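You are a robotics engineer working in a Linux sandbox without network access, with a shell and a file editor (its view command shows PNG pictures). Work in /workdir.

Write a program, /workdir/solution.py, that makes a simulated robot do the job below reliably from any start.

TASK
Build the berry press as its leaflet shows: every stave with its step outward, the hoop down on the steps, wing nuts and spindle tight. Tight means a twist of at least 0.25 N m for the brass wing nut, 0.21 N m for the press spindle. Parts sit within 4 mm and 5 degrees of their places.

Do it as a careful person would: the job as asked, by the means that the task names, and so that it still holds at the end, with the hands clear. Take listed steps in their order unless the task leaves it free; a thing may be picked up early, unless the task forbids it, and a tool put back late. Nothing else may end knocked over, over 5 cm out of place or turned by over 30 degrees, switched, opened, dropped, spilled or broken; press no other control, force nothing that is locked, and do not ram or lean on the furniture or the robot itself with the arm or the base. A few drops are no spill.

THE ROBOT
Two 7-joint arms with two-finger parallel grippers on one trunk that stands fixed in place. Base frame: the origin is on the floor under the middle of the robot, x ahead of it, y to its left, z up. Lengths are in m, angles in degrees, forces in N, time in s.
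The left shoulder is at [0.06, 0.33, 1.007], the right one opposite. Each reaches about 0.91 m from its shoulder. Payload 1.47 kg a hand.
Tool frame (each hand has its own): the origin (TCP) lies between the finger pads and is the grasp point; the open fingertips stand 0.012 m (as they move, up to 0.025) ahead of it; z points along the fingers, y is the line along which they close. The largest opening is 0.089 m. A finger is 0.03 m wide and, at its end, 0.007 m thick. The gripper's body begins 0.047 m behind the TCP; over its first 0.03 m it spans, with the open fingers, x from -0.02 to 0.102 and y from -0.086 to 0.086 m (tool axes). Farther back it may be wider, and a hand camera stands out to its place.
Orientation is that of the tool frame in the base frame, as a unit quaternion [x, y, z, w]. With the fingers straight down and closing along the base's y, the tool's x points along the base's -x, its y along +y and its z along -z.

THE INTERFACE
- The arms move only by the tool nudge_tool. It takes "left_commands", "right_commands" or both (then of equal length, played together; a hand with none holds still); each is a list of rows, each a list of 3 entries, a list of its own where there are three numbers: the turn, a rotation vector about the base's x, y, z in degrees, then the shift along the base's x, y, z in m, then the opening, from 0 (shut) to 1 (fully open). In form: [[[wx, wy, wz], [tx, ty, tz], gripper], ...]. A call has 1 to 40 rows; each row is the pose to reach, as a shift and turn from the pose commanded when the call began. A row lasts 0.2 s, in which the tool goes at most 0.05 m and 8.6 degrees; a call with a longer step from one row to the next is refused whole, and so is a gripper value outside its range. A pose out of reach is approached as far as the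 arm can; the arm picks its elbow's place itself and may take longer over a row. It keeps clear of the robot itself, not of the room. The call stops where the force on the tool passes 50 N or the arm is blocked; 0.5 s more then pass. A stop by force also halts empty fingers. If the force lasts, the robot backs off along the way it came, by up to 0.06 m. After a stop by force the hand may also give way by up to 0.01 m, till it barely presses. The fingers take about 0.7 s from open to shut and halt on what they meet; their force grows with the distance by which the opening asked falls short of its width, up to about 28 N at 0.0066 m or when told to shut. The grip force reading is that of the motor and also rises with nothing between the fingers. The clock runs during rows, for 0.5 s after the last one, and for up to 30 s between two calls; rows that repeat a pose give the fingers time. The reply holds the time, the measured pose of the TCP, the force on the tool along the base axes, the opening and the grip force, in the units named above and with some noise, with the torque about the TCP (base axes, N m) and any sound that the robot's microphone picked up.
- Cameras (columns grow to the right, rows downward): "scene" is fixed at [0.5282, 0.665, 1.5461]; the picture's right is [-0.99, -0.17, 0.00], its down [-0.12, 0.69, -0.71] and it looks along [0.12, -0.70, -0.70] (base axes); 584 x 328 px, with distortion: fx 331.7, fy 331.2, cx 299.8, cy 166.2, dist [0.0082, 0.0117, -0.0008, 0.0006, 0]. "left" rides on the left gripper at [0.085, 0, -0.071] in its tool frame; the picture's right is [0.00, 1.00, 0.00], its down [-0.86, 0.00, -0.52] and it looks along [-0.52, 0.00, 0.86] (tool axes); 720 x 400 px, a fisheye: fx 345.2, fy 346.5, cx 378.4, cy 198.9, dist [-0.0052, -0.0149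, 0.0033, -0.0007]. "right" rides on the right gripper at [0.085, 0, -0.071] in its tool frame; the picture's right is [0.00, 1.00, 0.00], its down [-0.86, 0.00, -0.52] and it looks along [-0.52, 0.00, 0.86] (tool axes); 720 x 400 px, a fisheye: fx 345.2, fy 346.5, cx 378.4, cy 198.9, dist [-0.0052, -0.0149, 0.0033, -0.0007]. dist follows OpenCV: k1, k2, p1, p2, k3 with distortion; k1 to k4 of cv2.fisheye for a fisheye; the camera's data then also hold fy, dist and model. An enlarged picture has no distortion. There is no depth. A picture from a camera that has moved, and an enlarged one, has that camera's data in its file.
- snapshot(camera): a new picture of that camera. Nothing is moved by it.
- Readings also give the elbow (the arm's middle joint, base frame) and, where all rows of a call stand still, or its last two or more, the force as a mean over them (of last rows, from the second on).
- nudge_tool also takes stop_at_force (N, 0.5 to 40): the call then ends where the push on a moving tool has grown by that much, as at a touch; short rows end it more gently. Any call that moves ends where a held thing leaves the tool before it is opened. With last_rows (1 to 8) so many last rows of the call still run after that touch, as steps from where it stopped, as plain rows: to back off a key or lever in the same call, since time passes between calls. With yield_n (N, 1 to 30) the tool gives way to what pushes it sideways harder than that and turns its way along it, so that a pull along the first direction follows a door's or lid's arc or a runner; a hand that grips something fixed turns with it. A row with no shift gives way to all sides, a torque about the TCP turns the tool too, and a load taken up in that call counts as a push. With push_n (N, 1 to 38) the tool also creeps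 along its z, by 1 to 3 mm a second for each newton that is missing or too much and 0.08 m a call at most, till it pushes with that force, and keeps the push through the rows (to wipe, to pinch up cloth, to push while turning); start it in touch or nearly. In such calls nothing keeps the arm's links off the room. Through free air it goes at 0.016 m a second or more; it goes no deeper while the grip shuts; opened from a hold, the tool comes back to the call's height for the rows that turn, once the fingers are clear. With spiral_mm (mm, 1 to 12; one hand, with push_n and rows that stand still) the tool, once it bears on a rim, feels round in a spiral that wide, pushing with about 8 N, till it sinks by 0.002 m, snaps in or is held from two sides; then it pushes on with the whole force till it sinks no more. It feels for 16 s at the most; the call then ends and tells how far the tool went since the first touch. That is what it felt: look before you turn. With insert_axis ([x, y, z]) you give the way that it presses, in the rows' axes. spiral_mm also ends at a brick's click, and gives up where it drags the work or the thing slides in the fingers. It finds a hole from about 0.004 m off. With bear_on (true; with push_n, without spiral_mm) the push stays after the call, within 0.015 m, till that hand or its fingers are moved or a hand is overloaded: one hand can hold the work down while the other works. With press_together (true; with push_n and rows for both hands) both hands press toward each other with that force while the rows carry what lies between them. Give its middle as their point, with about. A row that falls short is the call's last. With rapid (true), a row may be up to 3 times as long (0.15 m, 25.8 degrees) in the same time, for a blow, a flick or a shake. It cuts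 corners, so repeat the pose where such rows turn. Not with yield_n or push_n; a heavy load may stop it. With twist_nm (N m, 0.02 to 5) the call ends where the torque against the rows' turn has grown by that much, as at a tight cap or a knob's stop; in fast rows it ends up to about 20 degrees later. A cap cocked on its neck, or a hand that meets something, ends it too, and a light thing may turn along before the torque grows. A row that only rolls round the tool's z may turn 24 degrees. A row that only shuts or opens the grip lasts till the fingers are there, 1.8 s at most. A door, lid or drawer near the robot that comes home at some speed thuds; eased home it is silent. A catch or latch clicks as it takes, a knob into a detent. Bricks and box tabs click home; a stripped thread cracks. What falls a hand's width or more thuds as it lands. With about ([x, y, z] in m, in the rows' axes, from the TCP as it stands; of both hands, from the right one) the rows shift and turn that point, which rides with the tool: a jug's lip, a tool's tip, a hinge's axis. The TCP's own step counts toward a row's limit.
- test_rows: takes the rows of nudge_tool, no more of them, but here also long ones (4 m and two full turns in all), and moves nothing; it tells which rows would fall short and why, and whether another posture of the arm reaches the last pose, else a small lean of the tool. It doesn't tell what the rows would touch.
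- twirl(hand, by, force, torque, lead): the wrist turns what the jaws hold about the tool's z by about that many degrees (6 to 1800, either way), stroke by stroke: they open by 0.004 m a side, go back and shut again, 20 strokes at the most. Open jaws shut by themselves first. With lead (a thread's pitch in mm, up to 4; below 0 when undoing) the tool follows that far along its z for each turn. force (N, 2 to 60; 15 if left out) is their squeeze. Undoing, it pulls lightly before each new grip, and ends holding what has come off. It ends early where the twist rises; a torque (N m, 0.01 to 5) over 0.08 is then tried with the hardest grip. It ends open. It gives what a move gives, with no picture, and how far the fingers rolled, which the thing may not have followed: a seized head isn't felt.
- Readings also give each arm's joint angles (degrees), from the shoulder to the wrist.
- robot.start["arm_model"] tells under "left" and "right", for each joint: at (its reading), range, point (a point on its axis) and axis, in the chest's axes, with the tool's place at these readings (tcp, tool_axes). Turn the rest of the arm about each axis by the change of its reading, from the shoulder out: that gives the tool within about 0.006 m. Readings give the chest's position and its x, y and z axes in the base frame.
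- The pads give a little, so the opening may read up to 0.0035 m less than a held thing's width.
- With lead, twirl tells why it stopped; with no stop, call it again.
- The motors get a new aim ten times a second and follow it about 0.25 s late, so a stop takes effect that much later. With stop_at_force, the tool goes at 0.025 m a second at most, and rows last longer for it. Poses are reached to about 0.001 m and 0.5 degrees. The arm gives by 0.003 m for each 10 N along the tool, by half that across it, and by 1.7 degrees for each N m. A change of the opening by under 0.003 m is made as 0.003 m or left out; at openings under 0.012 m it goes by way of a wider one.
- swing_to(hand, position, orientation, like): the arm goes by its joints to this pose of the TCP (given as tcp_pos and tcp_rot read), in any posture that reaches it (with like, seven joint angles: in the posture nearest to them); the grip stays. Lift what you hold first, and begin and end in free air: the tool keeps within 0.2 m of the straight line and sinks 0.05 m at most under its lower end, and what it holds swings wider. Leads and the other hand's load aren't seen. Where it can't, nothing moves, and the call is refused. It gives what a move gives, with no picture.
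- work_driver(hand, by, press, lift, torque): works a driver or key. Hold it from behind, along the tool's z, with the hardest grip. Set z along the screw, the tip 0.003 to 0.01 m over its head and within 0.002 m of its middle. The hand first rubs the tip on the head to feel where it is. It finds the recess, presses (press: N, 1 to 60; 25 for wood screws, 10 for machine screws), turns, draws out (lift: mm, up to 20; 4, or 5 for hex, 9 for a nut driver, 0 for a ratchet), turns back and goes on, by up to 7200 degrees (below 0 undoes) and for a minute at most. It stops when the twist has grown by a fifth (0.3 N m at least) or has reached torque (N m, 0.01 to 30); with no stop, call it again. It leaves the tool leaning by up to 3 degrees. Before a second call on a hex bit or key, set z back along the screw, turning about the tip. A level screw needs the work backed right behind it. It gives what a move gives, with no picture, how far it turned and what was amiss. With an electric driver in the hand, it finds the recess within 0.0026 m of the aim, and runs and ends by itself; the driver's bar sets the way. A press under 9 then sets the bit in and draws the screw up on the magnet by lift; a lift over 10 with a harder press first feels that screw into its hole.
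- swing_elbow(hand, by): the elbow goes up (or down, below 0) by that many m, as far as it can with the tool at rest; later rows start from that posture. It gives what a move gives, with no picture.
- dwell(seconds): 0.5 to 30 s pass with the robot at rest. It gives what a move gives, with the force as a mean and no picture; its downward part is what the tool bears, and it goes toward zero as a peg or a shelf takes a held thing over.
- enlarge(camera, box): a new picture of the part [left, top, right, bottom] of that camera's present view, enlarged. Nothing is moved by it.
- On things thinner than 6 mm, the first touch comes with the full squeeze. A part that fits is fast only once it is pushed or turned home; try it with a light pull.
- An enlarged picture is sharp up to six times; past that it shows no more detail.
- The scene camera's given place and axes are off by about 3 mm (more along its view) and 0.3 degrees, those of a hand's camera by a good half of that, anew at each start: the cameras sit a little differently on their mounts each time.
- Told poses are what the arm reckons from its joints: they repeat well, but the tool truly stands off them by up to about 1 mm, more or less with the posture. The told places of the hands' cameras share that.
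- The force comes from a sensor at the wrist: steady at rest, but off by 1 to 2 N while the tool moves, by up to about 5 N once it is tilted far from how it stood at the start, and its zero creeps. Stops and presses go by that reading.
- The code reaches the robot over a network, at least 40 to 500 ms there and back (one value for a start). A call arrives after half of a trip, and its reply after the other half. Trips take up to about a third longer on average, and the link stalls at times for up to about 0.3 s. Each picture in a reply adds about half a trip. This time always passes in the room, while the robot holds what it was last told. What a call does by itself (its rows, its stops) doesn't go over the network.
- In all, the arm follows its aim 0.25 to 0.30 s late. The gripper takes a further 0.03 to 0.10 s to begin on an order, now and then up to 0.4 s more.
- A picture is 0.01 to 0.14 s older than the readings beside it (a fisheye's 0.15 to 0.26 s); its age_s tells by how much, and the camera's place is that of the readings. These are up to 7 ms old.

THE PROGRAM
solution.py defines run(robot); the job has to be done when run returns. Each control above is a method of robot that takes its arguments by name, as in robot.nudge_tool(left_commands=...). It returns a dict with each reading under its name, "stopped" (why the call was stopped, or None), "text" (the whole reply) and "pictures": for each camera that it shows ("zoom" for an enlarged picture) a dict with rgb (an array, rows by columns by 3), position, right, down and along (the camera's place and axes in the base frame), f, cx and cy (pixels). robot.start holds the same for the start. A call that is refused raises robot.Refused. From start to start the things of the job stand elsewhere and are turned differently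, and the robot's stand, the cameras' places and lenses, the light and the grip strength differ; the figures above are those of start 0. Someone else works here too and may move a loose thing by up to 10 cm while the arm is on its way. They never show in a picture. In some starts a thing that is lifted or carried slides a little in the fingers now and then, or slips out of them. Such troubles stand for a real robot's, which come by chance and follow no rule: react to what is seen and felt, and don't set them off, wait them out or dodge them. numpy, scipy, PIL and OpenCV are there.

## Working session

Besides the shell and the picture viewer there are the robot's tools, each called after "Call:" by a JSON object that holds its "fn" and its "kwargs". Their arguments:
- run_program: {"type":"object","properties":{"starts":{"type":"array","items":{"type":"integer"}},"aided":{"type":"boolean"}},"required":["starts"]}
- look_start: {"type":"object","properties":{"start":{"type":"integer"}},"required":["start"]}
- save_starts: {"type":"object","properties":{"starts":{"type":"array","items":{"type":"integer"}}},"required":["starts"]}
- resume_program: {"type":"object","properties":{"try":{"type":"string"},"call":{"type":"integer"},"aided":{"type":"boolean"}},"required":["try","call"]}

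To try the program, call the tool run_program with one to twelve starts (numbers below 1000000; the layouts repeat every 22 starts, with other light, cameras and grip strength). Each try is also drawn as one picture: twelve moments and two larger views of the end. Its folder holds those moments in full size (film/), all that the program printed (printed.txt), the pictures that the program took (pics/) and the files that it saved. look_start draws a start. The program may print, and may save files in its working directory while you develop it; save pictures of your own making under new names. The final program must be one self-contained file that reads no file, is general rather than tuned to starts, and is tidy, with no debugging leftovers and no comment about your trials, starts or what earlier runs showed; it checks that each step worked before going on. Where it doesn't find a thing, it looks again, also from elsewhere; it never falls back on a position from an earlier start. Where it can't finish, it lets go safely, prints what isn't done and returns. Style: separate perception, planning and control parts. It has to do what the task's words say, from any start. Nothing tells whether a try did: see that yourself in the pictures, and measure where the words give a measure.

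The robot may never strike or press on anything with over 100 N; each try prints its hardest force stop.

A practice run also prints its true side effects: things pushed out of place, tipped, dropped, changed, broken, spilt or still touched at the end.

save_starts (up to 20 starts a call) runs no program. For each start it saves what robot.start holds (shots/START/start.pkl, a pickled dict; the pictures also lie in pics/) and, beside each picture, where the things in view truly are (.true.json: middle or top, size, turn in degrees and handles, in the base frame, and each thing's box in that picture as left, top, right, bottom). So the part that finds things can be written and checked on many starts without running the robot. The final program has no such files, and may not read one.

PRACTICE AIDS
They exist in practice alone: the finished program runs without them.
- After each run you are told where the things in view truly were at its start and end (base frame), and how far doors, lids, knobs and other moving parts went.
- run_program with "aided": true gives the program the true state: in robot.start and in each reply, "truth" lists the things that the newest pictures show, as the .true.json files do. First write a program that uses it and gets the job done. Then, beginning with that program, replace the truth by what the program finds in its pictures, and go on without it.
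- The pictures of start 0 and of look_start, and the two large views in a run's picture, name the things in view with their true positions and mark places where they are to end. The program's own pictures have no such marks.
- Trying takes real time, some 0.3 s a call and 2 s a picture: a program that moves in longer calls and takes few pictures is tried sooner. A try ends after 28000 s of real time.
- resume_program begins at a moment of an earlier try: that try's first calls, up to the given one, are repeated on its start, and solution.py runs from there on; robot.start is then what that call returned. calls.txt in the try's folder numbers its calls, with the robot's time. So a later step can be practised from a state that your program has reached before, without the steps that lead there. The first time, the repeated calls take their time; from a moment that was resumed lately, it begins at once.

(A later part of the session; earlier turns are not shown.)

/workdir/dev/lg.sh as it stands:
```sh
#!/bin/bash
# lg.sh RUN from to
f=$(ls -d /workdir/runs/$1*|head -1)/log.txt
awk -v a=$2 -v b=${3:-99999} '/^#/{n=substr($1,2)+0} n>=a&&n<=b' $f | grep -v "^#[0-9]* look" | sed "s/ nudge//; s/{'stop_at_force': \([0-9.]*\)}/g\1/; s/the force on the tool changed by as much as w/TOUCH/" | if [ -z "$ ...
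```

```bash
cd /workdir && M=1 W=170 dev/lg.sh 018_start28 150 166 | sed "s/{'push_n': 4, 'twist_nm': 0.15}/P/"; M=1 W=170 dev/lg.sh 018_start28 203 219 | sed "s/{'push_n': 4, 'twist_nm': 0.15}/P/";  M=1 W=170 dev/lg.sh 018_start28 392 410 | sed "s/{'push_n': 4, 'twist_nm': 0.15}/P/"; grep seated runs/018_start28/log.txt | cut -c1-70; grep -n "twist_nm" runs/018_start28/log.txt | tail -12 | sed 's/.*j7//' | tr '\n' ' '
```

```text
#150 t457 l 15 P (533.7 145.7 927.2 y163.6 t0.2) F -1.1 1.3 3.4 M -0.06 0.05 0.02 w20.0 j7 -171  
#151 t459 l 2  (533.7 145.8 927.2 y163.3 t0.2) F 0.0 0.2 0.3 M -0.04 -0.01 -0.02 w56.0 j7 -172  
#152 t461 l 8  (533.6 145.4 924.6 y-15.9 t0.5) F -0.1 0.1 0.2 M -0.02 -0.01 -0.02 w56.0 j7 7 e -0.1 -0.3 -2.6 
#153 t462 l 2  (533.9 146.3 928.0 y-16.2 t0.3) F -0.1 0.3 0.3 M -0.05 -0.02 -0.02 w56.0 j7 7  
#154 t464 l 2  (533.8 146.0 927.9 y-16.2 t0.2) F -0.5 -0.8 0.1 M -0.01 -0.03 -0.02 w20.0 j7 7  
#155 t467 l 8 P (532.9 146.1 927.3 y162.2 t0.3) F -1.4 0.1 4.0 M -0.01 0.11 0.03 w20.0 j7 -173  
#156 t469 l 2  (533.0 145.9 924.8 y162.2 t0.3) F -0.1 -0.3 0.2 M 0.04 -0.01 -0.02 w56.0 j7 -173 e 0.1 -0.2 -2.5 
#157 t472 l 8  (533.1 146.0 924.7 y-18.1 t0.3) F 0.2 -0.3 0.2 M 0.02 0.02 -0.02 w56.0 j7 5  
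#158 t473 l 2  (534.0 145.4 926.8 y-18.2 t0.3) F 0.2 0.3 0.4 M -0.06 0.03 -0.02 w56.0 j7 5  
#159 t475 l 2  (533.5 145.9 926.3 y-18.1 t0.3) F -1.5 -1.6 0.0 M -0.01 -0.04 0.00 w20.0 j7 5  
#160 t478 l 8 P (534.1 145.9 925.4 y162.2 t0.4) F -6.0 0.8 5.4 M -0.02 0.13 0.00 w20.0 j7 -173  
#161 t481 l 2  (534.1 145.9 924.2 y162.2 t0.3) F 0.1 0.1 0.4 M -0.03 0.00 -0.01 w56.0 j7 -173  
#162 t484 l 8  (534.0 145.7 921.5 y-17.4 t0.8) F 0.2 -0.1 0.6 M 0.00 0.03 -0.02 w56.0 j7 5 e -0.1 -0.2 -3.9 SHORT J 11 10 10 112 -1 58 5 
#163 t485 l 2  (534.0 146.1 925.6 y-17.7 t0.1) F 0.1 0.0 0.2 M -0.02 0.01 -0.02 w56.0 j7 5  
#164 t487 l 2  (533.5 146.4 925.3 y-17.7 t0.0) F 0.0 0.0 0.2 M -0.03 0.03 -0.04 w20.0 j7 5  
#165 t490 l 8 P (532.6 146.3 924.2 y162.2 t0.3) F -3.8 0.6 3.5 M 0.04 0.04 0.01 w18.4 j7 -173  
#166 t492 l 2  (532.6 146.2 924.3 y162.1 t0.3) F -0.3 -0.3 0.3 M 0.04 -0.04 -0.03 w55.7 j7 -173  
#203 t572 l 2  (533.7 146.6 920.7 y-18.1 t0.3) F -0.3 -0.3 0.2 M 0.04 -0.04 -0.02 w55.7 j7 4  
#204 t574 l 2  (533.5 146.2 920.6 y-18.1 t0.3) F -0.6 -1.4 0.2 M -0.01 -0.02 -0.05 w18.4 j7 4  
#205 t576 l 15 P (533.6 146.2 920.4 y-58.2 t0.5) F -0.8 -0.9 1.0 M 0.07 0.01 -0.02 w18.4 j7 -35  the torque grew by the amount asked; the co
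#206 t577 l 1  (533.5 146.3 920.4 y-60.8 t0.4) F -0.7 -0.5 0.2 M 0.03 -0.05 0.15 w18.4 j7 -38  
#207 t578 l 1  (533.5 146.3 920.4 y-63.8 t0.3) F 0.0 -0.1 0.0 M -0.01 -0.04 0.16 w18.4 j7 -41  
#208 t579 l 1  (533.5 146.3 920.4 y-66.6 t0.3) F -0.2 0.0 0.1 M 0.02 0.01 0.22 w18.9 j7 -43  
#209 t580 l 1  (533.4 146.3 920.4 y-69.5 t0.3) F -0.9 0.0 0.6 M 0.06 -0.01 0.26 w18.9 j7 -46  
#210 t582 l 1  (533.4 146.3 920.4 y-72.2 t0.2) F -0.4 -0.4 0.3 M 0.06 0.01 0.26 w18.9 j7 -49  
#211 t583 l 1  (533.4 146.3 920.4 y-75.5 t0.3) F -0.5 -1.1 0.4 M 0.09 -0.01 0.41 w18.9 j7 -52  
#212 t584 l 1  (533.4 146.3 920.4 y-78.2 t0.3) F -0.9 -0.7 0.7 M 0.03 -0.06 0.48 w18.9 j7 -55  
#213 t585 l 1  (533.4 146.4 920.4 y-80.9 t0.3) F -0.6 -0.9 0.3 M 0.00 -0.05 0.53 w18.9 j7 -58  
#214 t586 l 1  (533.5 146.4 920.3 y-83.8 t0.4) F -0.2 -0.4 0.3 M 0.07 -0.14 0.61 w19.2 j7 -61  
#215 t587 l 1  (533.4 146.5 920.3 y-86.8 t0.4) F 0.4 -1.0 0.4 M 0.27 0.12 0.61 w19.2 j7 -64  
#216 t588 l 1  (533.4 146.4 920.3 y-89.8 t0.3) F -1.4 0.5 0.7 M -0.01 -0.09 0.82 w19.5 j7 -66  
#217 t590 l 2  (533.4 146.4 920.3 y-91.0 t0.3) F -0.4 0.0 0.5 M 0.00 -0.06 -0.03 w55.7 j7 -68  
#218 t592 l 4  (533.8 146.1 970.5 y-91.0 t0.3) F -0.1 -0.3 0.0 M 0.04 -0.01 -0.02 w55.7 j7 -68  
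    register pan (602.2 57.9 740.8 y-52.3 t0.0) moved -0.4 0.2 0.0 rot 0.0 0.0 -0.2 score 0.92 TRUTH d 0.7 1.1 1.3 dyaw -0.3 tilt 0
    seated wing nut (533.6 146.7 891.8 y117.0 t0.1) moved 0.2 0.3 -8.4 rot -0.2 0.0 148.9 score 0.94 
== SAVE 219 tighten wing nut 1 real 260 cpu 8
#392 t986 l 2  (601.4 57.3 927.1 y-25.2 t0.2) F -1.0 -1.4 0.4 M -0.06 -0.01 -0.03 w24.0 j7 5  
#393 t988 l 15 P (602.3 56.2 927.1 y-53.3 t0.4) F 1.2 -1.5 0.6 M -0.10 -0.06 -0.05 w23.7 j7 -22  the torque grew by the amount asked; the co
#394 t989 l 1  (602.2 56.2 927.1 y-56.1 t0.3) F 1.7 -2.3 0.6 M -0.06 0.00 0.04 w23.2 j7 -24  
#395 t990 l 1  (602.1 56.3 927.1 y-58.9 t0.3) F 1.3 -2.0 0.7 M -0.09 -0.05 0.10 w23.2 j7 -27  
#396 t991 l 1  (602.1 56.3 927.1 y-61.8 t0.3) F 2.0 -2.4 0.5 M -0.13 -0.06 0.10 w23.2 j7 -30  
#397 t992 l 1  (601.9 56.4 927.1 y-64.9 t0.2) F 1.3 -2.2 0.3 M -0.11 -0.02 0.15 w23.2 j7 -33  
#398 t994 l 1  (601.9 56.5 927.1 y-67.6 t0.2) F 1.3 -2.8 0.7 M -0.12 -0.02 0.20 w23.2 j7 -36  
#399 t995 l 1  (601.8 56.6 927.1 y-70.4 t0.1) F 1.5 -2.7 0.4 M -0.06 0.00 0.23 w23.2 j7 -38  
#400 t996 l 1  (601.5 56.8 927.2 y-73.5 t0.1) F 2.0 -2.5 0.4 M -0.07 -0.03 0.25 w23.2 j7 -41  
#401 t997 l 1  (601.5 56.8 927.2 y-76.5 t0.3) F 1.8 -2.4 0.7 M -0.10 -0.11 0.30 w23.2 j7 -44  
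#402 t998 l 1  (601.4 56.9 927.1 y-79.2 t0.1) F -0.4 -1.6 0.7 M -0.04 -0.04 0.33 w23.2 j7 -46  
#403 t999 l 1  (601.4 56.9 927.1 y-82.1 t0.1) F -0.8 -0.7 0.6 M -0.04 -0.04 0.36 w23.2 j7 -49  
#404 t1000 l 1  (601.4 56.9 927.1 y-85.5 t0.1) F -0.4 0.1 0.5 M -0.06 0.00 0.37 w23.2 j7 -52  
#405 t1001 l 1  (601.3 57.0 927.1 y-88.1 t0.2) F -0.5 -0.1 0.6 M -0.03 0.02 0.41 w23.7 j7 -55  
#406 t1002 l 1  (601.3 57.2 927.0 y-91.3 t0.4) F -0.1 0.2 0.8 M -0.09 0.04 0.38 w23.7 j7 -58  
#407 t1004 l 1  (601.5 57.3 926.9 y-93.1 t0.2) F -0.8 0.2 0.6 M -0.11 -0.01 1.00 w24.3 j7 -60  
#408 t1005 l 2  (602.0 57.3 927.2 y-94.9 t0.2) F 0.1 0.2 0.6 M -0.05 0.03 -0.01 w68.0 j7 -61  
#409 t1007 l 4  (601.3 57.2 976.9 y-94.9 t0.2) F -0.5 0.4 0.3 M -0.07 -0.05 -0.01 w68.0 j7 -62  
    register pan (602.3 57.9 740.5 y-52.3 t0.0) moved -0.1 0.4 0.1 rot 0.0 0.0 -0.1 score 0.88 TRUTH d 0.8 1.1 1.0 dyaw -0.3 tilt 0
    seated spindle (602.1 57.9 898.4 y110.2 t0.1) moved -0.1 0.2 -2.5 rot 0.0 0.1 134.8 score 0.93 
== SAVE 410 tighten spindle real 769 cpu 27
!! PRINT 410 The berry press is built.
    seated wing nut (534.2 145.1 898.6 y-31.6 t0.0) moved -0.4 -0.2 0.
    seated wing nut (533.5 146.0 900.1 y-31.8 t0.1) moved -0.3 -0.2 1.
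    seated wing nut (533.6 146.7 891.8 y117.0 t0.1) moved 0.2 0.3 -8.4
    seated wing nut (668.8 -32.0 897.7 y-52.2 t0.1) moved 0.1 -0.3 -0.
    seated wing nut (669.5 -30.3 898.5 y-52.4 t0.1) moved 0.0 0.0 1.2 
    seated wing nut (671.1 -30.3 890.6 y72.8 t0.1) moved 0.3 0.6 -8.0 
    seated spindle (601.6 57.2 907.6 y-73.1 t0.1) moved 0.3 -0.7 -37.3
    seated spindle (601.8 57.1 910.5 y-69.6 t0.1) moved -0.1 -0.4 1.4 
    seated spindle (602.1 57.6 900.0 y-24.1 t0.1) moved -0.3 -0.2 -10.
    seated spindle (602.2 57.4 900.8 y-24.6 t0.0) moved 0.4 0.4 0.8 ro
    seated spindle (602.1 57.9 898.4 y110.2 t0.1) moved -0.1 0.2 -2.5 
 -159    -164    -165    -165    -165    -165    -165    -165    -165    -165    -165    -22  the torque grew by the amount asked; the comm 
```

```bash
cd /workdir && wc -l src/* && cat build.sh
```

```text
  243 src/10_geometry.py
  171 src/20_kit.py
  234 src/30_perception.py
  260 src/32_search.py
   97 src/40_arm.py
  309 src/42_planner.py
  174 src/50_control.py
  422 src/60_job.py
 1910 total
#!/bin/bash
# usage: build.sh [extra files appended]
cd /workdir; cat src/[1-9]*.py "$@" > solution.py; python -c "import ast;ast.parse(open('/workdir/solution.py').read())"; wc -l solution.py
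```

```bash
cd /workdir && cat src/10_geometry.py src/20_kit.py
```

```text
"""Builds the berry press as its leaflet shows.

The file has five parts: geometry and the shapes of the kit, perception, planning, control, and the job itself.
Lengths are in metres and angles in degrees; a pose is a 4 x 4 matrix.
"""
import collections
import contextlib
import copy
import functools
import itertools

import cv2
import numpy as np
from scipy.spatial import ConvexHull
from scipy.spatial.transform import Rotation

# ======================================================================================================================
# Geometry
# ======================================================================================================================

X, Y, Z = np.eye(3)
MM = 0.001
TABLE = 0.74
norm = np.linalg.norm


def unit(vector):
    return vector / (norm(vector, axis=-1, keepdims=True) + 1e-12)


def turn(vector):
    """Pose that turns about the origin by a rotation vector."""
    pose = np.eye(4)
    pose[:3, :3] = cv2.Rodrigues(np.radians(np.asarray(vector, float)))[0]
    return pose


def shift(vector):
    pose = np.eye(4)
    pose[:3, 3] = vector
    return pose


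def frame(origin, y_axis, z_axis):
    """Pose with the given z axis, and its y axis as near to the given one as can be."""
    z_axis = unit(np.asarray(z_axis, float))
    x_axis = unit(np.cross(y_axis, z_axis))
    pose = shift(origin)
    pose[:3, :3] = np.column_stack([x_axis, np.cross(z_axis, x_axis), z_axis])
    return pose


def inverse(pose):
    back = np.eye(4)
    back[:3, :3] = pose[:3, :3].T
    back[:3, 3] = -pose[:3, 3] @ pose[:3, :3]
    return back


def apply(pose, points):
    return np.asarray(points, float) @ pose[:3, :3].T + pose[:3, 3]


def rotation_between(start, end):
    """Rotation vector, in base axes, that takes one pose's orientation to another's."""
    return Rotation.from_matrix(end[:3, :3] @ start[:3, :3].T).as_rotvec(degrees=True)


def displaced(pose, rotation, offset):
    """The pose turned about its own origin and shifted, both in base axes."""
    moved = turn(rotation) @ pose
    moved[:3, 3] = pose[:3, 3] + offset
    return moved


def interpolate(start, end, step, angle=7.5):
    """Poses from just after `start` up to `end`, no farther apart than the given step and angle."""
    rotation, offset = rotation_between(start, end), end[:3, 3] - start[:3, 3]
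    count = int(max(norm(offset) / step, norm(rotation) / angle)) + 1
    return [displaced(start, rotation * k / count, offset * k / count) for k in range(1, count + 1)]


def apart(first, second):
    return norm(first[:3, 3] - second[:3, 3])


def lifted(pose, height):
    return shift(Z * height) @ pose


def bearing(angle):
    return np.array([np.cos(np.radians(angle)), np.sin(np.radians(angle)), 0.0])


def heading(vector):
    return np.degrees(np.arctan2(vector[1], vector[0]))


def angle_between(first, second):
    return np.degrees(np.arccos(np.clip(unit(first) @ unit(second), -1, 1)))


def wrapped(angle, period=360):
    return (angle + period / 2) % period - period / 2


def ramp(value, zero, one):
    return np.clip((value - zero) / (one - zero), 0, 1)


def levelled(pose):
    """The pose with its z axis set upright."""
    return frame(pose[:3, 3], pose[:3, 1], Z)


def circle(radius, z=0.0, sides=32, phase=0.0):
    angles = np.radians(phase + np.arange(sides) * 360 / sides)
    return np.column_stack([radius * np.cos(angles), radius * np.sin(angles), np.full(sides, z)])


def lathe(*profile):
    """Corners of a round body about the z axis, from (radius, z) pairs."""
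    return np.vstack([circle(radius, z) for radius, z in profile])


def cylinder(radius, low, high):
    return lathe((radius, low), (radius, high))


def box(xs, ys, zs):
    return np.array(list(itertools.product(xs, ys, zs)), float)


def wall(inner, outer, low, high, sides, phase=0.0):
    """The convex pieces of a ring about the z axis."""
    rings = [circle(radius, z, sides, phase) for radius in (inner, outer) for z in (low, high)]
    return [np.vstack([ring[[k - 1, k]] for ring in rings]) for k in range(sides)]


def disc(radius):
    return cv2.getStructuringElement(cv2.MORPH_ELLIPSE, (2 * radius + 1,) * 2)


class Solid:
    """A convex body: its face planes, its edges with the normals on either side, and its surface triangles."""

    def __init__(self, corners):
        hull = ConvexHull(corners)
        self.corners = corners[hull.vertices]
        self.centre = self.corners.mean(0)
        self.radius = norm(self.corners - self.centre, axis=1).max()
        self.planes = hull.equations[np.unique(hull.equations.round(6), axis=0, return_index=True)[1]]
        self.triangles = corners[hull.simplices]
        self.edges = []
        normals = hull.equations[:, :3]
        for face, neighbours in enumerate(hull.neighbors):
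            for corner, other in enumerate(neighbours):
                if face < other and normals[face] @ normals[other] < 0.9999:
                    start, end = corners[np.delete(hull.simplices[face], corner)]
                    self.edges.append((start, end, normals[face], normals[other]))

    def distance(self, points):
        return (points @ self.planes[:, :3].T + self.planes[:, 3]).max(1)

    def hides(self, points, eye, margin):
        """Whether the body, grown by the margin, lies between each point and the eye."""
        at_point = points @ self.planes[:, :3].T + self.planes[:, 3] - margin
        slope = self.planes[:, :3] @ eye + self.planes[:, 3] - margin - at_point
        crossing = -at_point / np.where(slope == 0, 1e-12, slope)
        enter = np.where(slope < 0, crossing, 0).max(1)
        leave = np.where(slope >= 0, crossing, 1).min(1)
        return np.maximum(enter, 0) < np.minimum(leave, 1)


class Shape:
    """A rigid part: convex bodies plus marks, which are closed outlines on a face. Sizes are given in millimetres.

    `points` are spaced along its edges for matching with pictures, `skin` over its surface for keeping clear of it.
    Bodies listed as `plain` take up room but show no edge worth matching.
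    """

    def __init__(self, bodies, marks=(), plain=(), spacing=3.0, pores=2.0):
        self.solids = [Solid(np.asarray(corners, float) * MM) for corners in [*bodies, *plain]]
        samples = []
        for solid in self.solids[:len(bodies)]:
            own = np.vstack([self._sample(*edge, spacing * MM) for edge in solid.edges])
            for other in self.solids:
                if other is not solid:
                    own = own[other.distance(own[:, :3]) > 1e-5]
            samples.append(own)
        for outline, facing in marks:
            samples += [self._sample(start * MM, end * MM, facing, -facing * 0, spacing * MM)
                        for start, end in zip(outline, np.roll(outline, -1, 0))]
        self.points, self.tangents, self.normals, self.other_normals = np.split(np.vstack(samples), 4, axis=1)
        self.sharp = (self.normals * self.other_normals).sum(1) < 0.8
        self.corners = np.vstack([solid.corners for solid in self.solids])
        self.centres = np.array([solid.centre for solid in self.solids])
        self.radii = np.array([solid.radius for solid in self.solids])
        self.middle = (self.corners.min(0) + self.corners.max(0)) / 2
        self.skin = self._cover(pores * MM)

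    @staticmethod
    def _sample(start, end, normal, other_normal, spacing):
        count = max(1, int(round(norm(end - start) / spacing)))
        points = start + (np.arange(count)[:, None] + 0.5) / count * (end - start)
        return np.hstack([points, np.tile([*unit(end - start), *normal, *other_normal], (count, 1))])

    def _cover(self, spacing):
        points = [self.corners]
        for a, b, c in np.vstack([solid.triangles for solid in self.solids]):
            steps = np.linspace(0, 1, int(max(norm(b - a), norm(c - a)) / spacing) + 2)
            u, v = (grid.reshape(-1, 1) for grid in np.meshgrid(steps, steps))
            points.append((a + u * (b - a) + v * (c - a))[(u + v)[:, 0] < 1.001])
        points = np.vstack(points)
        return points[np.unique(np.round(points / spacing) @ [1, 1e3, 1e6], return_index=True)[1]]

    def distance(self, points):
        return np.min([solid.distance(points) for solid in self.solids], axis=0)

    def contains(self, points):
        """Whether any of the points lies inside."""
        near = (points ** 2).sum(1) - 2 * self.centres @ points.T < (self.radii ** 2 - (self.centres ** 2).sum(1))[:, None]
        return any((solid.distance(points[within]) < 0).any() for solid, within in zip(self.solids, near))

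    def outline(self, eye):
        """Which edge points make a contour or a crease for an eye in the part's frame."""
        sight = eye - self.points
        first, second = (self.normals * sight).sum(1) > 0, (self.other_normals * sight).sum(1) > 0
        seen = np.flatnonzero((first != second) | (self.sharp & first))
        return seen[~self.hides(self.points[seen], eye, -0.05 * MM)]

    def hides(self, points, eye, margin):
        hidden = np.zeros(len(points), bool)
        toward = self.centres - eye
        along = toward @ unit(points - eye).T
        in_line = (toward ** 2).sum(1)[:, None] - along ** 2 < (self.radii[:, None] + 2 * abs(margin)) ** 2
        for k in np.flatnonzero(in_line.any(1)):
            near = in_line[k] & ~hidden
            if near.any() and self.solids[k].distance(eye[None])[0] > margin:
                hidden[near] = self.solids[k].hides(points[near], eye, margin)
        return hidden


# ======================================================================================================================
# The kit and the gripper (the shapes are given in millimetres)
# ======================================================================================================================

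class Kind:
    """A kind of part.

    `paint` maps a colour to points inside the part that show it. `rests` are the turns from upright to the ways in
    which it can lie. It looks the same every `period` degrees about its z axis (0: it is round). Each of its `grips`
    is the point between the pads, the line along which they close, the part's width there, and a cost.
    """

    def __init__(self, name, shape, paint, period=360, rests=(), grips=(), flips=False):
        self.name, self.shape, self.period = name, shape, period
        self.paint = {colour: np.asarray(points, float) * MM for colour, points in paint.items()}
        self.rests = [self._resting(turn(rotation)) for rotation in [Z * 0, *rests]]
        self.twins = [turn(Z * angle) for angle in range(0, 360, period or 30)]
        if flips:
            self.twins += [shift(2 * shape.middle) @ turn(X * 180) @ twin for twin in self.twins]
        self.grips = [(np.asarray(point, float) * MM, line, width * MM, cost) for point, line, width, cost in grips]

    def _resting(self, turned):
        middle = apply(turned, self.shape.middle)
        return shift([-middle[0], -middle[1], TABLE - apply(turned, self.shape.corners)[:, 2].min()]) @ turned


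def dotted(start, end, count=6):
    return np.linspace(start, end, count)


def pan_kind():
    """Origin on the table under its middle; the rods stand on the x axis, the spout points along -y."""
    corner = 1 / np.cos(np.radians(15))
    dish = [cylinder(99, 0, 12), *wall(58.3 * corner, 80.6 * corner, 12, 37.7, 12), *wall(96, 100, 12, 29.3, 15, 90)]
    lugs = [box((side * 94, side * 125.6), (-13.5, 13.5), (6, 27.9)) for side in (-1, 1)]
    rods = [cylinder(4, 27.9, 147) + X * side * 112 for side in (-1, 1)]
    threads = [lathe((3.7, 147), (3.7, 169.8), (2.8, 171)) + X * side * 112 for side in (-1, 1)]
    spout = np.vstack([box((-21, 21), [-92], (6, 28)), box((-11, 11), [-119], (6, 17))])
    wedge = np.array([[63.3, -2.7, 37.7], [77.7, -6.5, 37.7], [77.7, 6.5, 37.7], [63.3, 2.7, 37.7]])
    marks = [circle(radius * corner, 37.7, 12) for radius in (58.3, 80.6)] + [circle(radius, 29.3, 30, 90) for radius in (94.8, 99.2)]
    marks += [apply(turn(Z * angle), wedge) for angle in range(0, 360, 30)]
    shape = Shape([*lugs, *threads], [(mark, Z) for mark in marks], [*dish, spout, *rods], spacing=4)
    return Kind("pan", shape, {"red": [*circle(90, 25, 12), *box((-5, 0, 5), (-106, -110, -114), [15])]},
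                grips=[(bearing(angle) * 69.4 + Z * 30, bearing(angle), 22.5, 0) for angle in range(15, 360, 30)])


def stave_kind():
    """Origin in the middle of its foot; the step faces +y."""
    upper = np.vstack([box((-12.5, 12.5), (-7, 1), (83, 93)), box((-12.5, 12.5), (-7, -3.5), [105])])
    return Kind("stave", Shape([box((-12.5, 12.5), (-7, 7), (0, 83)), upper]), {"wood": dotted([0, 0, 35], [0, -4, 98])},
                rests=[X * 90, X * -90, Y * 90, Y * -90],
                grips=[([0, 0, 71], Y, 14, 0), ([0, 0, 52], Y, 14, 1.5), ([0, 0, 71], X, 25, 2), ([0, 0, 52], X, 25, 2.5)])


def rack_kind():
    return Kind("rack", Shape([box((-55, 55), (-70, 70), (0, 23.5))], spacing=4), {"wood": box((-48, 0, 48), (-62, 0, 62), [21])}, 180)


def hoop_kind():
    marks = [(circle(radius, z, 96), facing) for radius in (72, 74.5) for z, facing in ((16, Z), (0, -Z))]
    shape = Shape([], marks, wall(72.5, 75, 0.2, 15.8, 24, 7.5), spacing=5)
    return Kind("hoop", shape, {"steel": circle(73.2, 15.5, 24)}, 0, grips=[([73.2, 0, 12], X, 4, 0)])


def plate_kind():
    shape = Shape([cylinder(56.8, 0, 14), cylinder(22, 14, 18), cylinder(12, 18, 51.7)])
    return Kind("plate", shape, {"red": dotted(Z * 18, Z * 50), "wood": circle(42, 13, 10)}, 0, [X * 140], [(Z * 47, Y, 24, 0)])


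def tube_kind():
    shape = Shape([cylinder(8.85, 0, 101)], [(circle(5.6, 101, 24), Z), (circle(5.6, 0, 24), -Z)])
    return Kind("tube", shape, {"black": dotted(Z * 8, Z * 93, 8)}, 0, [X * 90], [(Z * 90, Y, 18, 0), (Z * 70, Y, 18, 0.5)], flips=True)


def board_kind():
    shape = Shape([box((-145, 145), (-28, 28), (0, 10)), cylinder(16, 10, 48) + X * 110.5], [(circle(7.7, 48, 16) + X * 110.5, Z)], spacing=4)
    return Kind("board", shape, {"wood": box((-135, -70, 0, 70, 135), (-19, 19), [9])})


def beam_kind():
    """Origin in the middle of its underside, its length along x."""
    marks = [(circle(8.7, 28, 24), Z), *((circle(4.65, 22, 16) + X * side * 112, Z) for side in (-1, 1))]
    shape = Shape([box((-127.8, 127.8), (-16, 16), (0, 22)), cylinder(14.8, 22, 28)], marks, spacing=4)
    paint = {"wood": box((-122, -90, -50, 50, 90, 122), (-7, 7), [18]), "brass": circle(12, 27, 8)}
    return Kind("beam", shape, paint, 180, [X * 90, Y * 177], [(Z * 13, Y, 32, 0), (Z * 14, Z, 28, 2)])


def nut_kind():
    """Origin in the middle of its seat, the wings along x."""
    wing = [(8, 3), (19, 8), (22.7, 16), (21.2, 23), (15.2, 23), (8, 13)]
    wings = [[(side * x, y, z) for x, z in wing for y in (-2, 2)] for side in (-1, 1)]
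    shape = Shape([cylinder(9.9, 0, 13), *wings], [(circle(4.15, 13, 16), Z), (circle(4.15, 0, 16), -Z)], spacing=1.5)
    return Kind("wing nut", shape, {"brass": [*circle(7, 8, 6), *box((-18, -14, 14, 18), [0], [15])]}, 180, [X * 108],
                [(Z * 8.5, Y, 20, 0), (Z * 16, X, 45.5, 1.5)])


def spindle_kind():
    """Origin under its head, the shaft down the z axis, the tommy bar along x."""
    tommy = cylinder(5, -29, 29)[:, ::-1] + Z * 18
    pin = lathe((5.8, -30), (5.8, -80), (3.8, -83))
    shape = Shape([cylinder(11.8, 0, 25.5), tommy, cylinder(6.7, -30, 0), pin], spacing=2)
    paint = {"red": box((-6, 6), [0], (5, 12, 20)), "steel": [*dotted(Z * -35, Z * -76), *box((-25, -18, 18, 25), [0], [18])]}
    grips = [(Z * 16, Y, 23.6, 0), *((Z * -22, bearing(angle), 13.6, 0) for angle in (0, -15, 15)), (Z * -48, X, 11.6, 2)]
    return Kind("spindle", shape, paint, 180, [X * 88, X * 180], grips)


PAN, STAVE, RACK, HOOP, PLATE = pan_kind(), stave_kind(), rack_kind(), hoop_kind(), plate_kind()
TUBE, BOARD, BEAM, NUT, SPINDLE = tube_kind(), board_kind(), beam_kind(), nut_kind(), spindle_kind()
PARTS_LIST = {PAN: 1, STAVE: 12, HOOP: 1, PLATE: 1, TUBE: 2, BEAM: 1, NUT: 2, SPINDLE: 1}
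BOARD_TOP, RACK_TOP, PAN_TOP = 10 * MM, 23.5 * MM, 37.7 * MM
RODS = box((-112, 112), [0], [0]) * MM
POCKET_RADIUS = 69.3 * MM
RACK_SLOTS = box((-28, 28), (-48, 0, 48), [7.7]) * MM

Seat = collections.namedtuple("Seat", "name kind pose entry gap", defaults=[0.0])
Thread = collections.namedtuple("Thread", "pitch twist")
THREADS = {NUT: Thread(1.25 * MM, 0.25), SPINDLE: Thread(3 * MM, 0.21)}


def leaflet_seats():
    """Where each part goes in the pan's frame, in the leaflet's order.

    A part first meets the press at `entry` above its place, and is let go at `gap` above it.
    """
    pockets = [turn(Z * (15 + 30 * k)) @ shift([0, POCKET_RADIUS, 0.0165]) for k in range(12)]
    return [*(Seat(f"stave {k + 1}", STAVE, pose, 0.0215) for k, pose in enumerate(pockets)),
            Seat("hoop", HOOP, shift(Z * 0.0995), 0.03, 0.022),
            Seat("plate", PLATE, shift(Z * 0.0165), 0.105, 0.002),
            *(Seat(f"tube {k + 1}", TUBE, shift(rod + Z * 0.028), 0.143) for k, rod in enumerate(RODS)),
            Seat("beam", BEAM, shift(Z * 0.129), 0.042),
            *(Seat(f"wing nut {k + 1}", NUT, shift(rod + Z * 0.151), 0.02, 0.008) for k, rod in enumerate(RODS)),
            Seat("spindle", SPINDLE, shift(Z * 0.157), 0.083, 0.048)]


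def sits(part, place, leeway=0.0):
    """Whether a part is in its place, or no more than `leeway` above it."""
    local = inverse(place) @ part.pose
    offset = apply(local, part.shape.middle) - part.shape.middle
    upright = abs(local[2, 2]) if part.kind is TUBE else local[2, 2]
    facing = part.kind is not STAVE or local[1, 1] > 0.98
    return norm(offset[:2]) < 4 * MM and -4 * MM < offset[2] < 3 * MM + leeway and upright > np.cos(np.radians(5)) and facing


def fingertips_shape():
    """The lines that the open fingers show to their own camera, in the tool frame."""
    lines = [[(16.7, 51.4, 5), (16.7, 51.4, -30)], [(15.2, 46.5, 10.5), (15.2, 50.5, 10.5)],
             [(10, 44.4, 11), (-10, 44.4, 11)], [(-14.3, 44.4, 5), (-14.3, 44.4, -22)]]
    return Shape([], [(np.array(line) * [1, side, 1], -Z) for line in lines for side in (-1, 1)], [cylinder(1, -99, -98)], spacing=2)


def fingertip(width):
    """How far the fingertips stand ahead of the tool's origin at an opening."""
    return np.sqrt(0.0547 ** 2 - (width / 2 - 0.009) ** 2) - 0.0297


@functools.cache
def gripper_shape(opening):
    """The gripper with its camera in the tool frame, at an opening in whole millimetres."""
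    half, tip = opening / 2, fingertip(opening * MM) / MM
    knuckle = min(half + 52, 86)
    finger = [np.vstack([box((-16, 16), (half, half + 7), (tip - 46, tip - 2.5)), box((-13.5, 13.5), (half, half + 7), [tip])]),
              box((-10, 10), (half + 6, half + 12.5), (tip - 46, tip - 11)),
              np.vstack([box((-16, 16), (half, half + 16), (tip - 42, tip - 54)), box((-16, 16), (12, 28), [-47])]),
              np.vstack([box((-10, 10), [half + 16], [tip - 44]), box((-7, 7), [knuckle], (tip - 68, tip - 86)), box((-10, 10), [30], [-75])])]
    sections = [(-45, 19, 46), (-55, 22, 53), (-100, 29, 52), (-145, 37, 48)]
    body = np.vstack([box((-x * a, x * a), (-y * b, y * b), [z]) for z, x, y in sections for a, b in ((1, 0.75), (0.55, 1))])
    stalk = np.vstack([box((78, 96), (-6, 6), [-92]), box([30], (-6, 6), (-118, -136))])
    fittings = [box((-57, -25), (-22, 22), (-120, -81)), box((76, 106), (-14, 14), (-98, -65)), stalk, cylinder(44, -280, -145)]
    return Shape([part * [1, side, 1] for part in finger for side in (-1, 1)], plain=[body, *fittings], spacing=4, pores=5)
```

```bash
cd /workdir && cat src/50_control.py
```

```text
# ======================================================================================================================
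# Control
# ======================================================================================================================

FULL_OPENING = 88.8 * MM
CAMERA = frame([0.085, 0, -0.071], [-0.856, 0, -0.517], [-0.517, 0, 0.856])


class Setback(Exception):
    """A step did not work out."""


class Hand:
    """One arm with its gripper and camera. `load` is the thing it holds, `hold` that thing's pose in the tool frame."""

    SLIDE = 12 * MM
    WIND_LIMIT = 175

    def __init__(self, robot, side, readings):
        self.robot, self.side, self.readings = robot, side, readings
        self.arm = Arm(side, readings["chest position"])
        self.lens = robot.start["pictures"].get(side) or dict(rgb=np.zeros((400, 720)), f=345.2, cx=378.4, cy=198.9)  # RESUME
        self.mount = np.eye(4)
        self.width = FULL_OPENING
        self.load = self.hold = self.grasp = None
        self.aim = self.pose

    def reading(self, name):
        return np.array(self.readings[f"{self.side}_{name}"])

    @property
    def pose(self):
        return shift(self.reading("tcp_pos")) @ turn(Rotation.from_quat(self.reading("tcp_rot")).as_rotvec(degrees=True))

    @property
    def opening(self):
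        return float(self.reading("opening"))

    @property
    def wind(self):
        """How far the last joint stands turned in the sense of tightening."""
        return -self.arm.sign * self.reading("joint angles")[6]

    @property
    def gripper(self):
        return Thing(None, self.pose, gripper_shape(int(np.clip(round(self.opening / MM), 1, 89))))

    @property
    def points(self):
        """Points on the gripper and its load, with room for that to slide, in the tool frame."""
        own = hand_points(round(self.opening, 3), round(max(self.width, self.opening), 3))
        load = apply(self.hold, self.load.shape.skin[::3]) if self.load else own[:0]
        return np.vstack([own, load, load + Z * self.SLIDE])

    def call(self, control, **arguments):
        try:
            reply = getattr(self.robot, control)(**arguments)
        except self.robot.Refused as refusal:
            raise Setback(f"the robot refused a move: {refusal}") from refusal
        self.readings.update(reply)
        if self.load:
            self.load.pose = self.pose @ self.hold
        return reply

    def play(self, poses, **options):
        """Goes through the poses, a row for each; returns why the call was stopped, if it was."""
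        grip = float(np.clip(self.width / FULL_OPENING, 0, 1))
        rows = [[rotation_between(self.aim, pose).tolist(), (pose - self.aim)[:3, 3].tolist(), grip] for pose in poses]
        stopped = self.call("nudge_tool", **{f"{self.side}_commands": rows}, **options)["stopped"]
        miss = (self.pose - poses[-1])[:3, 3]
        if stopped or options.keys() & {"yield_n", "push_n"} or norm(miss) > 2 * MM or norm(rotation_between(self.pose, poses[-1])) > 1.5:
            self.aim = self.pose
        else:
            self.aim = shift(miss * 0.4 * (not options and apart(self.aim, poses[-1]) > 0.02)) @ poses[-1]
        if self.load and (self.opening < 1.5 * MM or "left the tool" in (stopped or "")):
            name, self.load = self.load.kind.name, None
            raise Setback(f"the {name} slipped out of the fingers")
        return stopped

    def move(self, *targets, step=0.045, **options):
        """Goes straight from target to target and comes to rest; returns why it stopped short, if it did."""
        poses = [pose for pair in zip([self.aim, *targets], targets) for pose in interpolate(*pair, step)]
        count = next((k for k, pose in enumerate(poses[:38]) if norm(rotation_between(self.aim, pose)) > 170), 38)
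        if count >= len(poses):
            return self.play(poses + poses[-1:], **options)
        stopped = self.play(poses[:count] + poses[count - 1:count], **options)
        if stopped or apart(self.pose, poses[count - 1]) > 0.02:
            return stopped or "it fell short"
        return self.move(*poses[count:], step=step, **options)

    def feel(self, target, force, beyond=0.0):
        """Comes slowly down on a pose, and `beyond` it, till it touches; returns how high above the pose the tool stands."""
        self.move(lifted(target, (self.aim - target)[2, 3]))
        self.move(lifted(target, -beyond), step=0.004, stop_at_force=force)
        return (self.pose - target)[2, 3]

    def grip(self, width):
        """Sets the opening; returns what it then reads."""
        self.width = width
        self.play([self.aim] * 2)
        return self.opening

    def release(self, opening, retreat):
        self.load = None
        self.grip(opening)
        self.move(self.aim @ retreat, step=0.015)

    def wiggle_in(self):
        """Feels round for the hole under the load; returns whether it sank."""
        return self.play([self.aim] * 3, push_n=8, spiral_mm=4, insert_axis=[0, 0, -1]) is not None

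    def drag(self, poses):
        """Takes a heavy load along the table in stages, after each of which the hand stops lifting or pressing it."""
        borne, sag = self.reading("ft_force")[2], 0.0
        for stage in filter(len, np.split(np.array(poses), [1, 2, 3, 5, 9, 15, 23])):
            sag += 0.6 * MM * (self.reading("ft_force")[2] - borne)
            if self.move(*(lifted(pose, sag) for pose in stage), step=0.005):
                break
            sag = 0.0
        self.play([self.aim] * 6, yield_n=2)

    def roll(self, angle, step=23, **options):
        return self.play([self.aim @ turn(Z * part) for part in np.linspace(0, angle, int(abs(angle) / step) + 2)[1:]], **options)

    def screw(self, thread, lowest):
        """Runs down the screw that stands between the open fingers, a turn at a time; returns whether it came tight.

        The fingers follow it down to the height `lowest`, and end open.
        """
        opening, place = self.width, self.aim[:3, 3].copy()
        for _ in range(round((place[2] - lowest) / thread.pitch) + 6):
            self.roll(-180 * max(0, (self.wind + self.WIND_LIMIT + 10) // 180))
            self.aim = self.pose
            self.move(frame(place, self.pose[:3, 1], -Z))
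            if self.grip(0) < 15 * MM:
                self.grip(opening)
                break
            start = self.wind
            stopped = self.roll(self.WIND_LIMIT - start, 23 if place[2] - lowest > 2 * thread.pitch else 12, push_n=4, twist_nm=0.15)
            place[2] = max(lowest, place[2] - thread.pitch * (self.wind - start) / 360)
            tight = stopped and self.wrench(1.6 * thread.twist)
            self.grip(opening)
            if tight:
                return True
        return False

    def wrench(self, twist):
        """Turns on by small steps; returns whether the twist was reached."""
        for _ in range(20):
            if self.wind > self.WIND_LIMIT + 8:
                break
            self.roll(3)
            if self.reading("moment")[2] >= twist:
                return True
        return False

    def swing(self, pose):
        self.call("swing_to", hand=self.side, position=pose[:3, 3].tolist(), like=self.arm.posture(pose).joints.tolist(),
                  orientation=Rotation.from_matrix(pose[:3, :3]).as_quat().tolist())
        self.aim = self.pose

    def look(self, points=None):
        """An enlarged picture of the given points, or of as much as the camera shows."""
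        height, width = self.lens["rgb"].shape[:2]
        middle, half = np.array([self.lens["cx"], self.lens["cy"]]), height // 2
        if points is not None:
            local = apply(inverse(self.pose @ CAMERA), points)
            pixels = middle + unit(local[:, :2]) * self.lens["f"] * np.arccos(unit(local)[:, 2:])
            middle, half = (pixels.min(0) + pixels.max(0)) / 2, int(np.clip(np.ptp(pixels, axis=0).max() / 2 + 30, 100, half))
        column, row = np.clip(middle, half, [width - half, height - half]).astype(int).tolist()
        reply = self.call("enlarge", camera=self.side, box=[column - half, row - half, column + half, row + half])
        return View(reply["pictures"]["zoom"], self.mount, [self.gripper])
```

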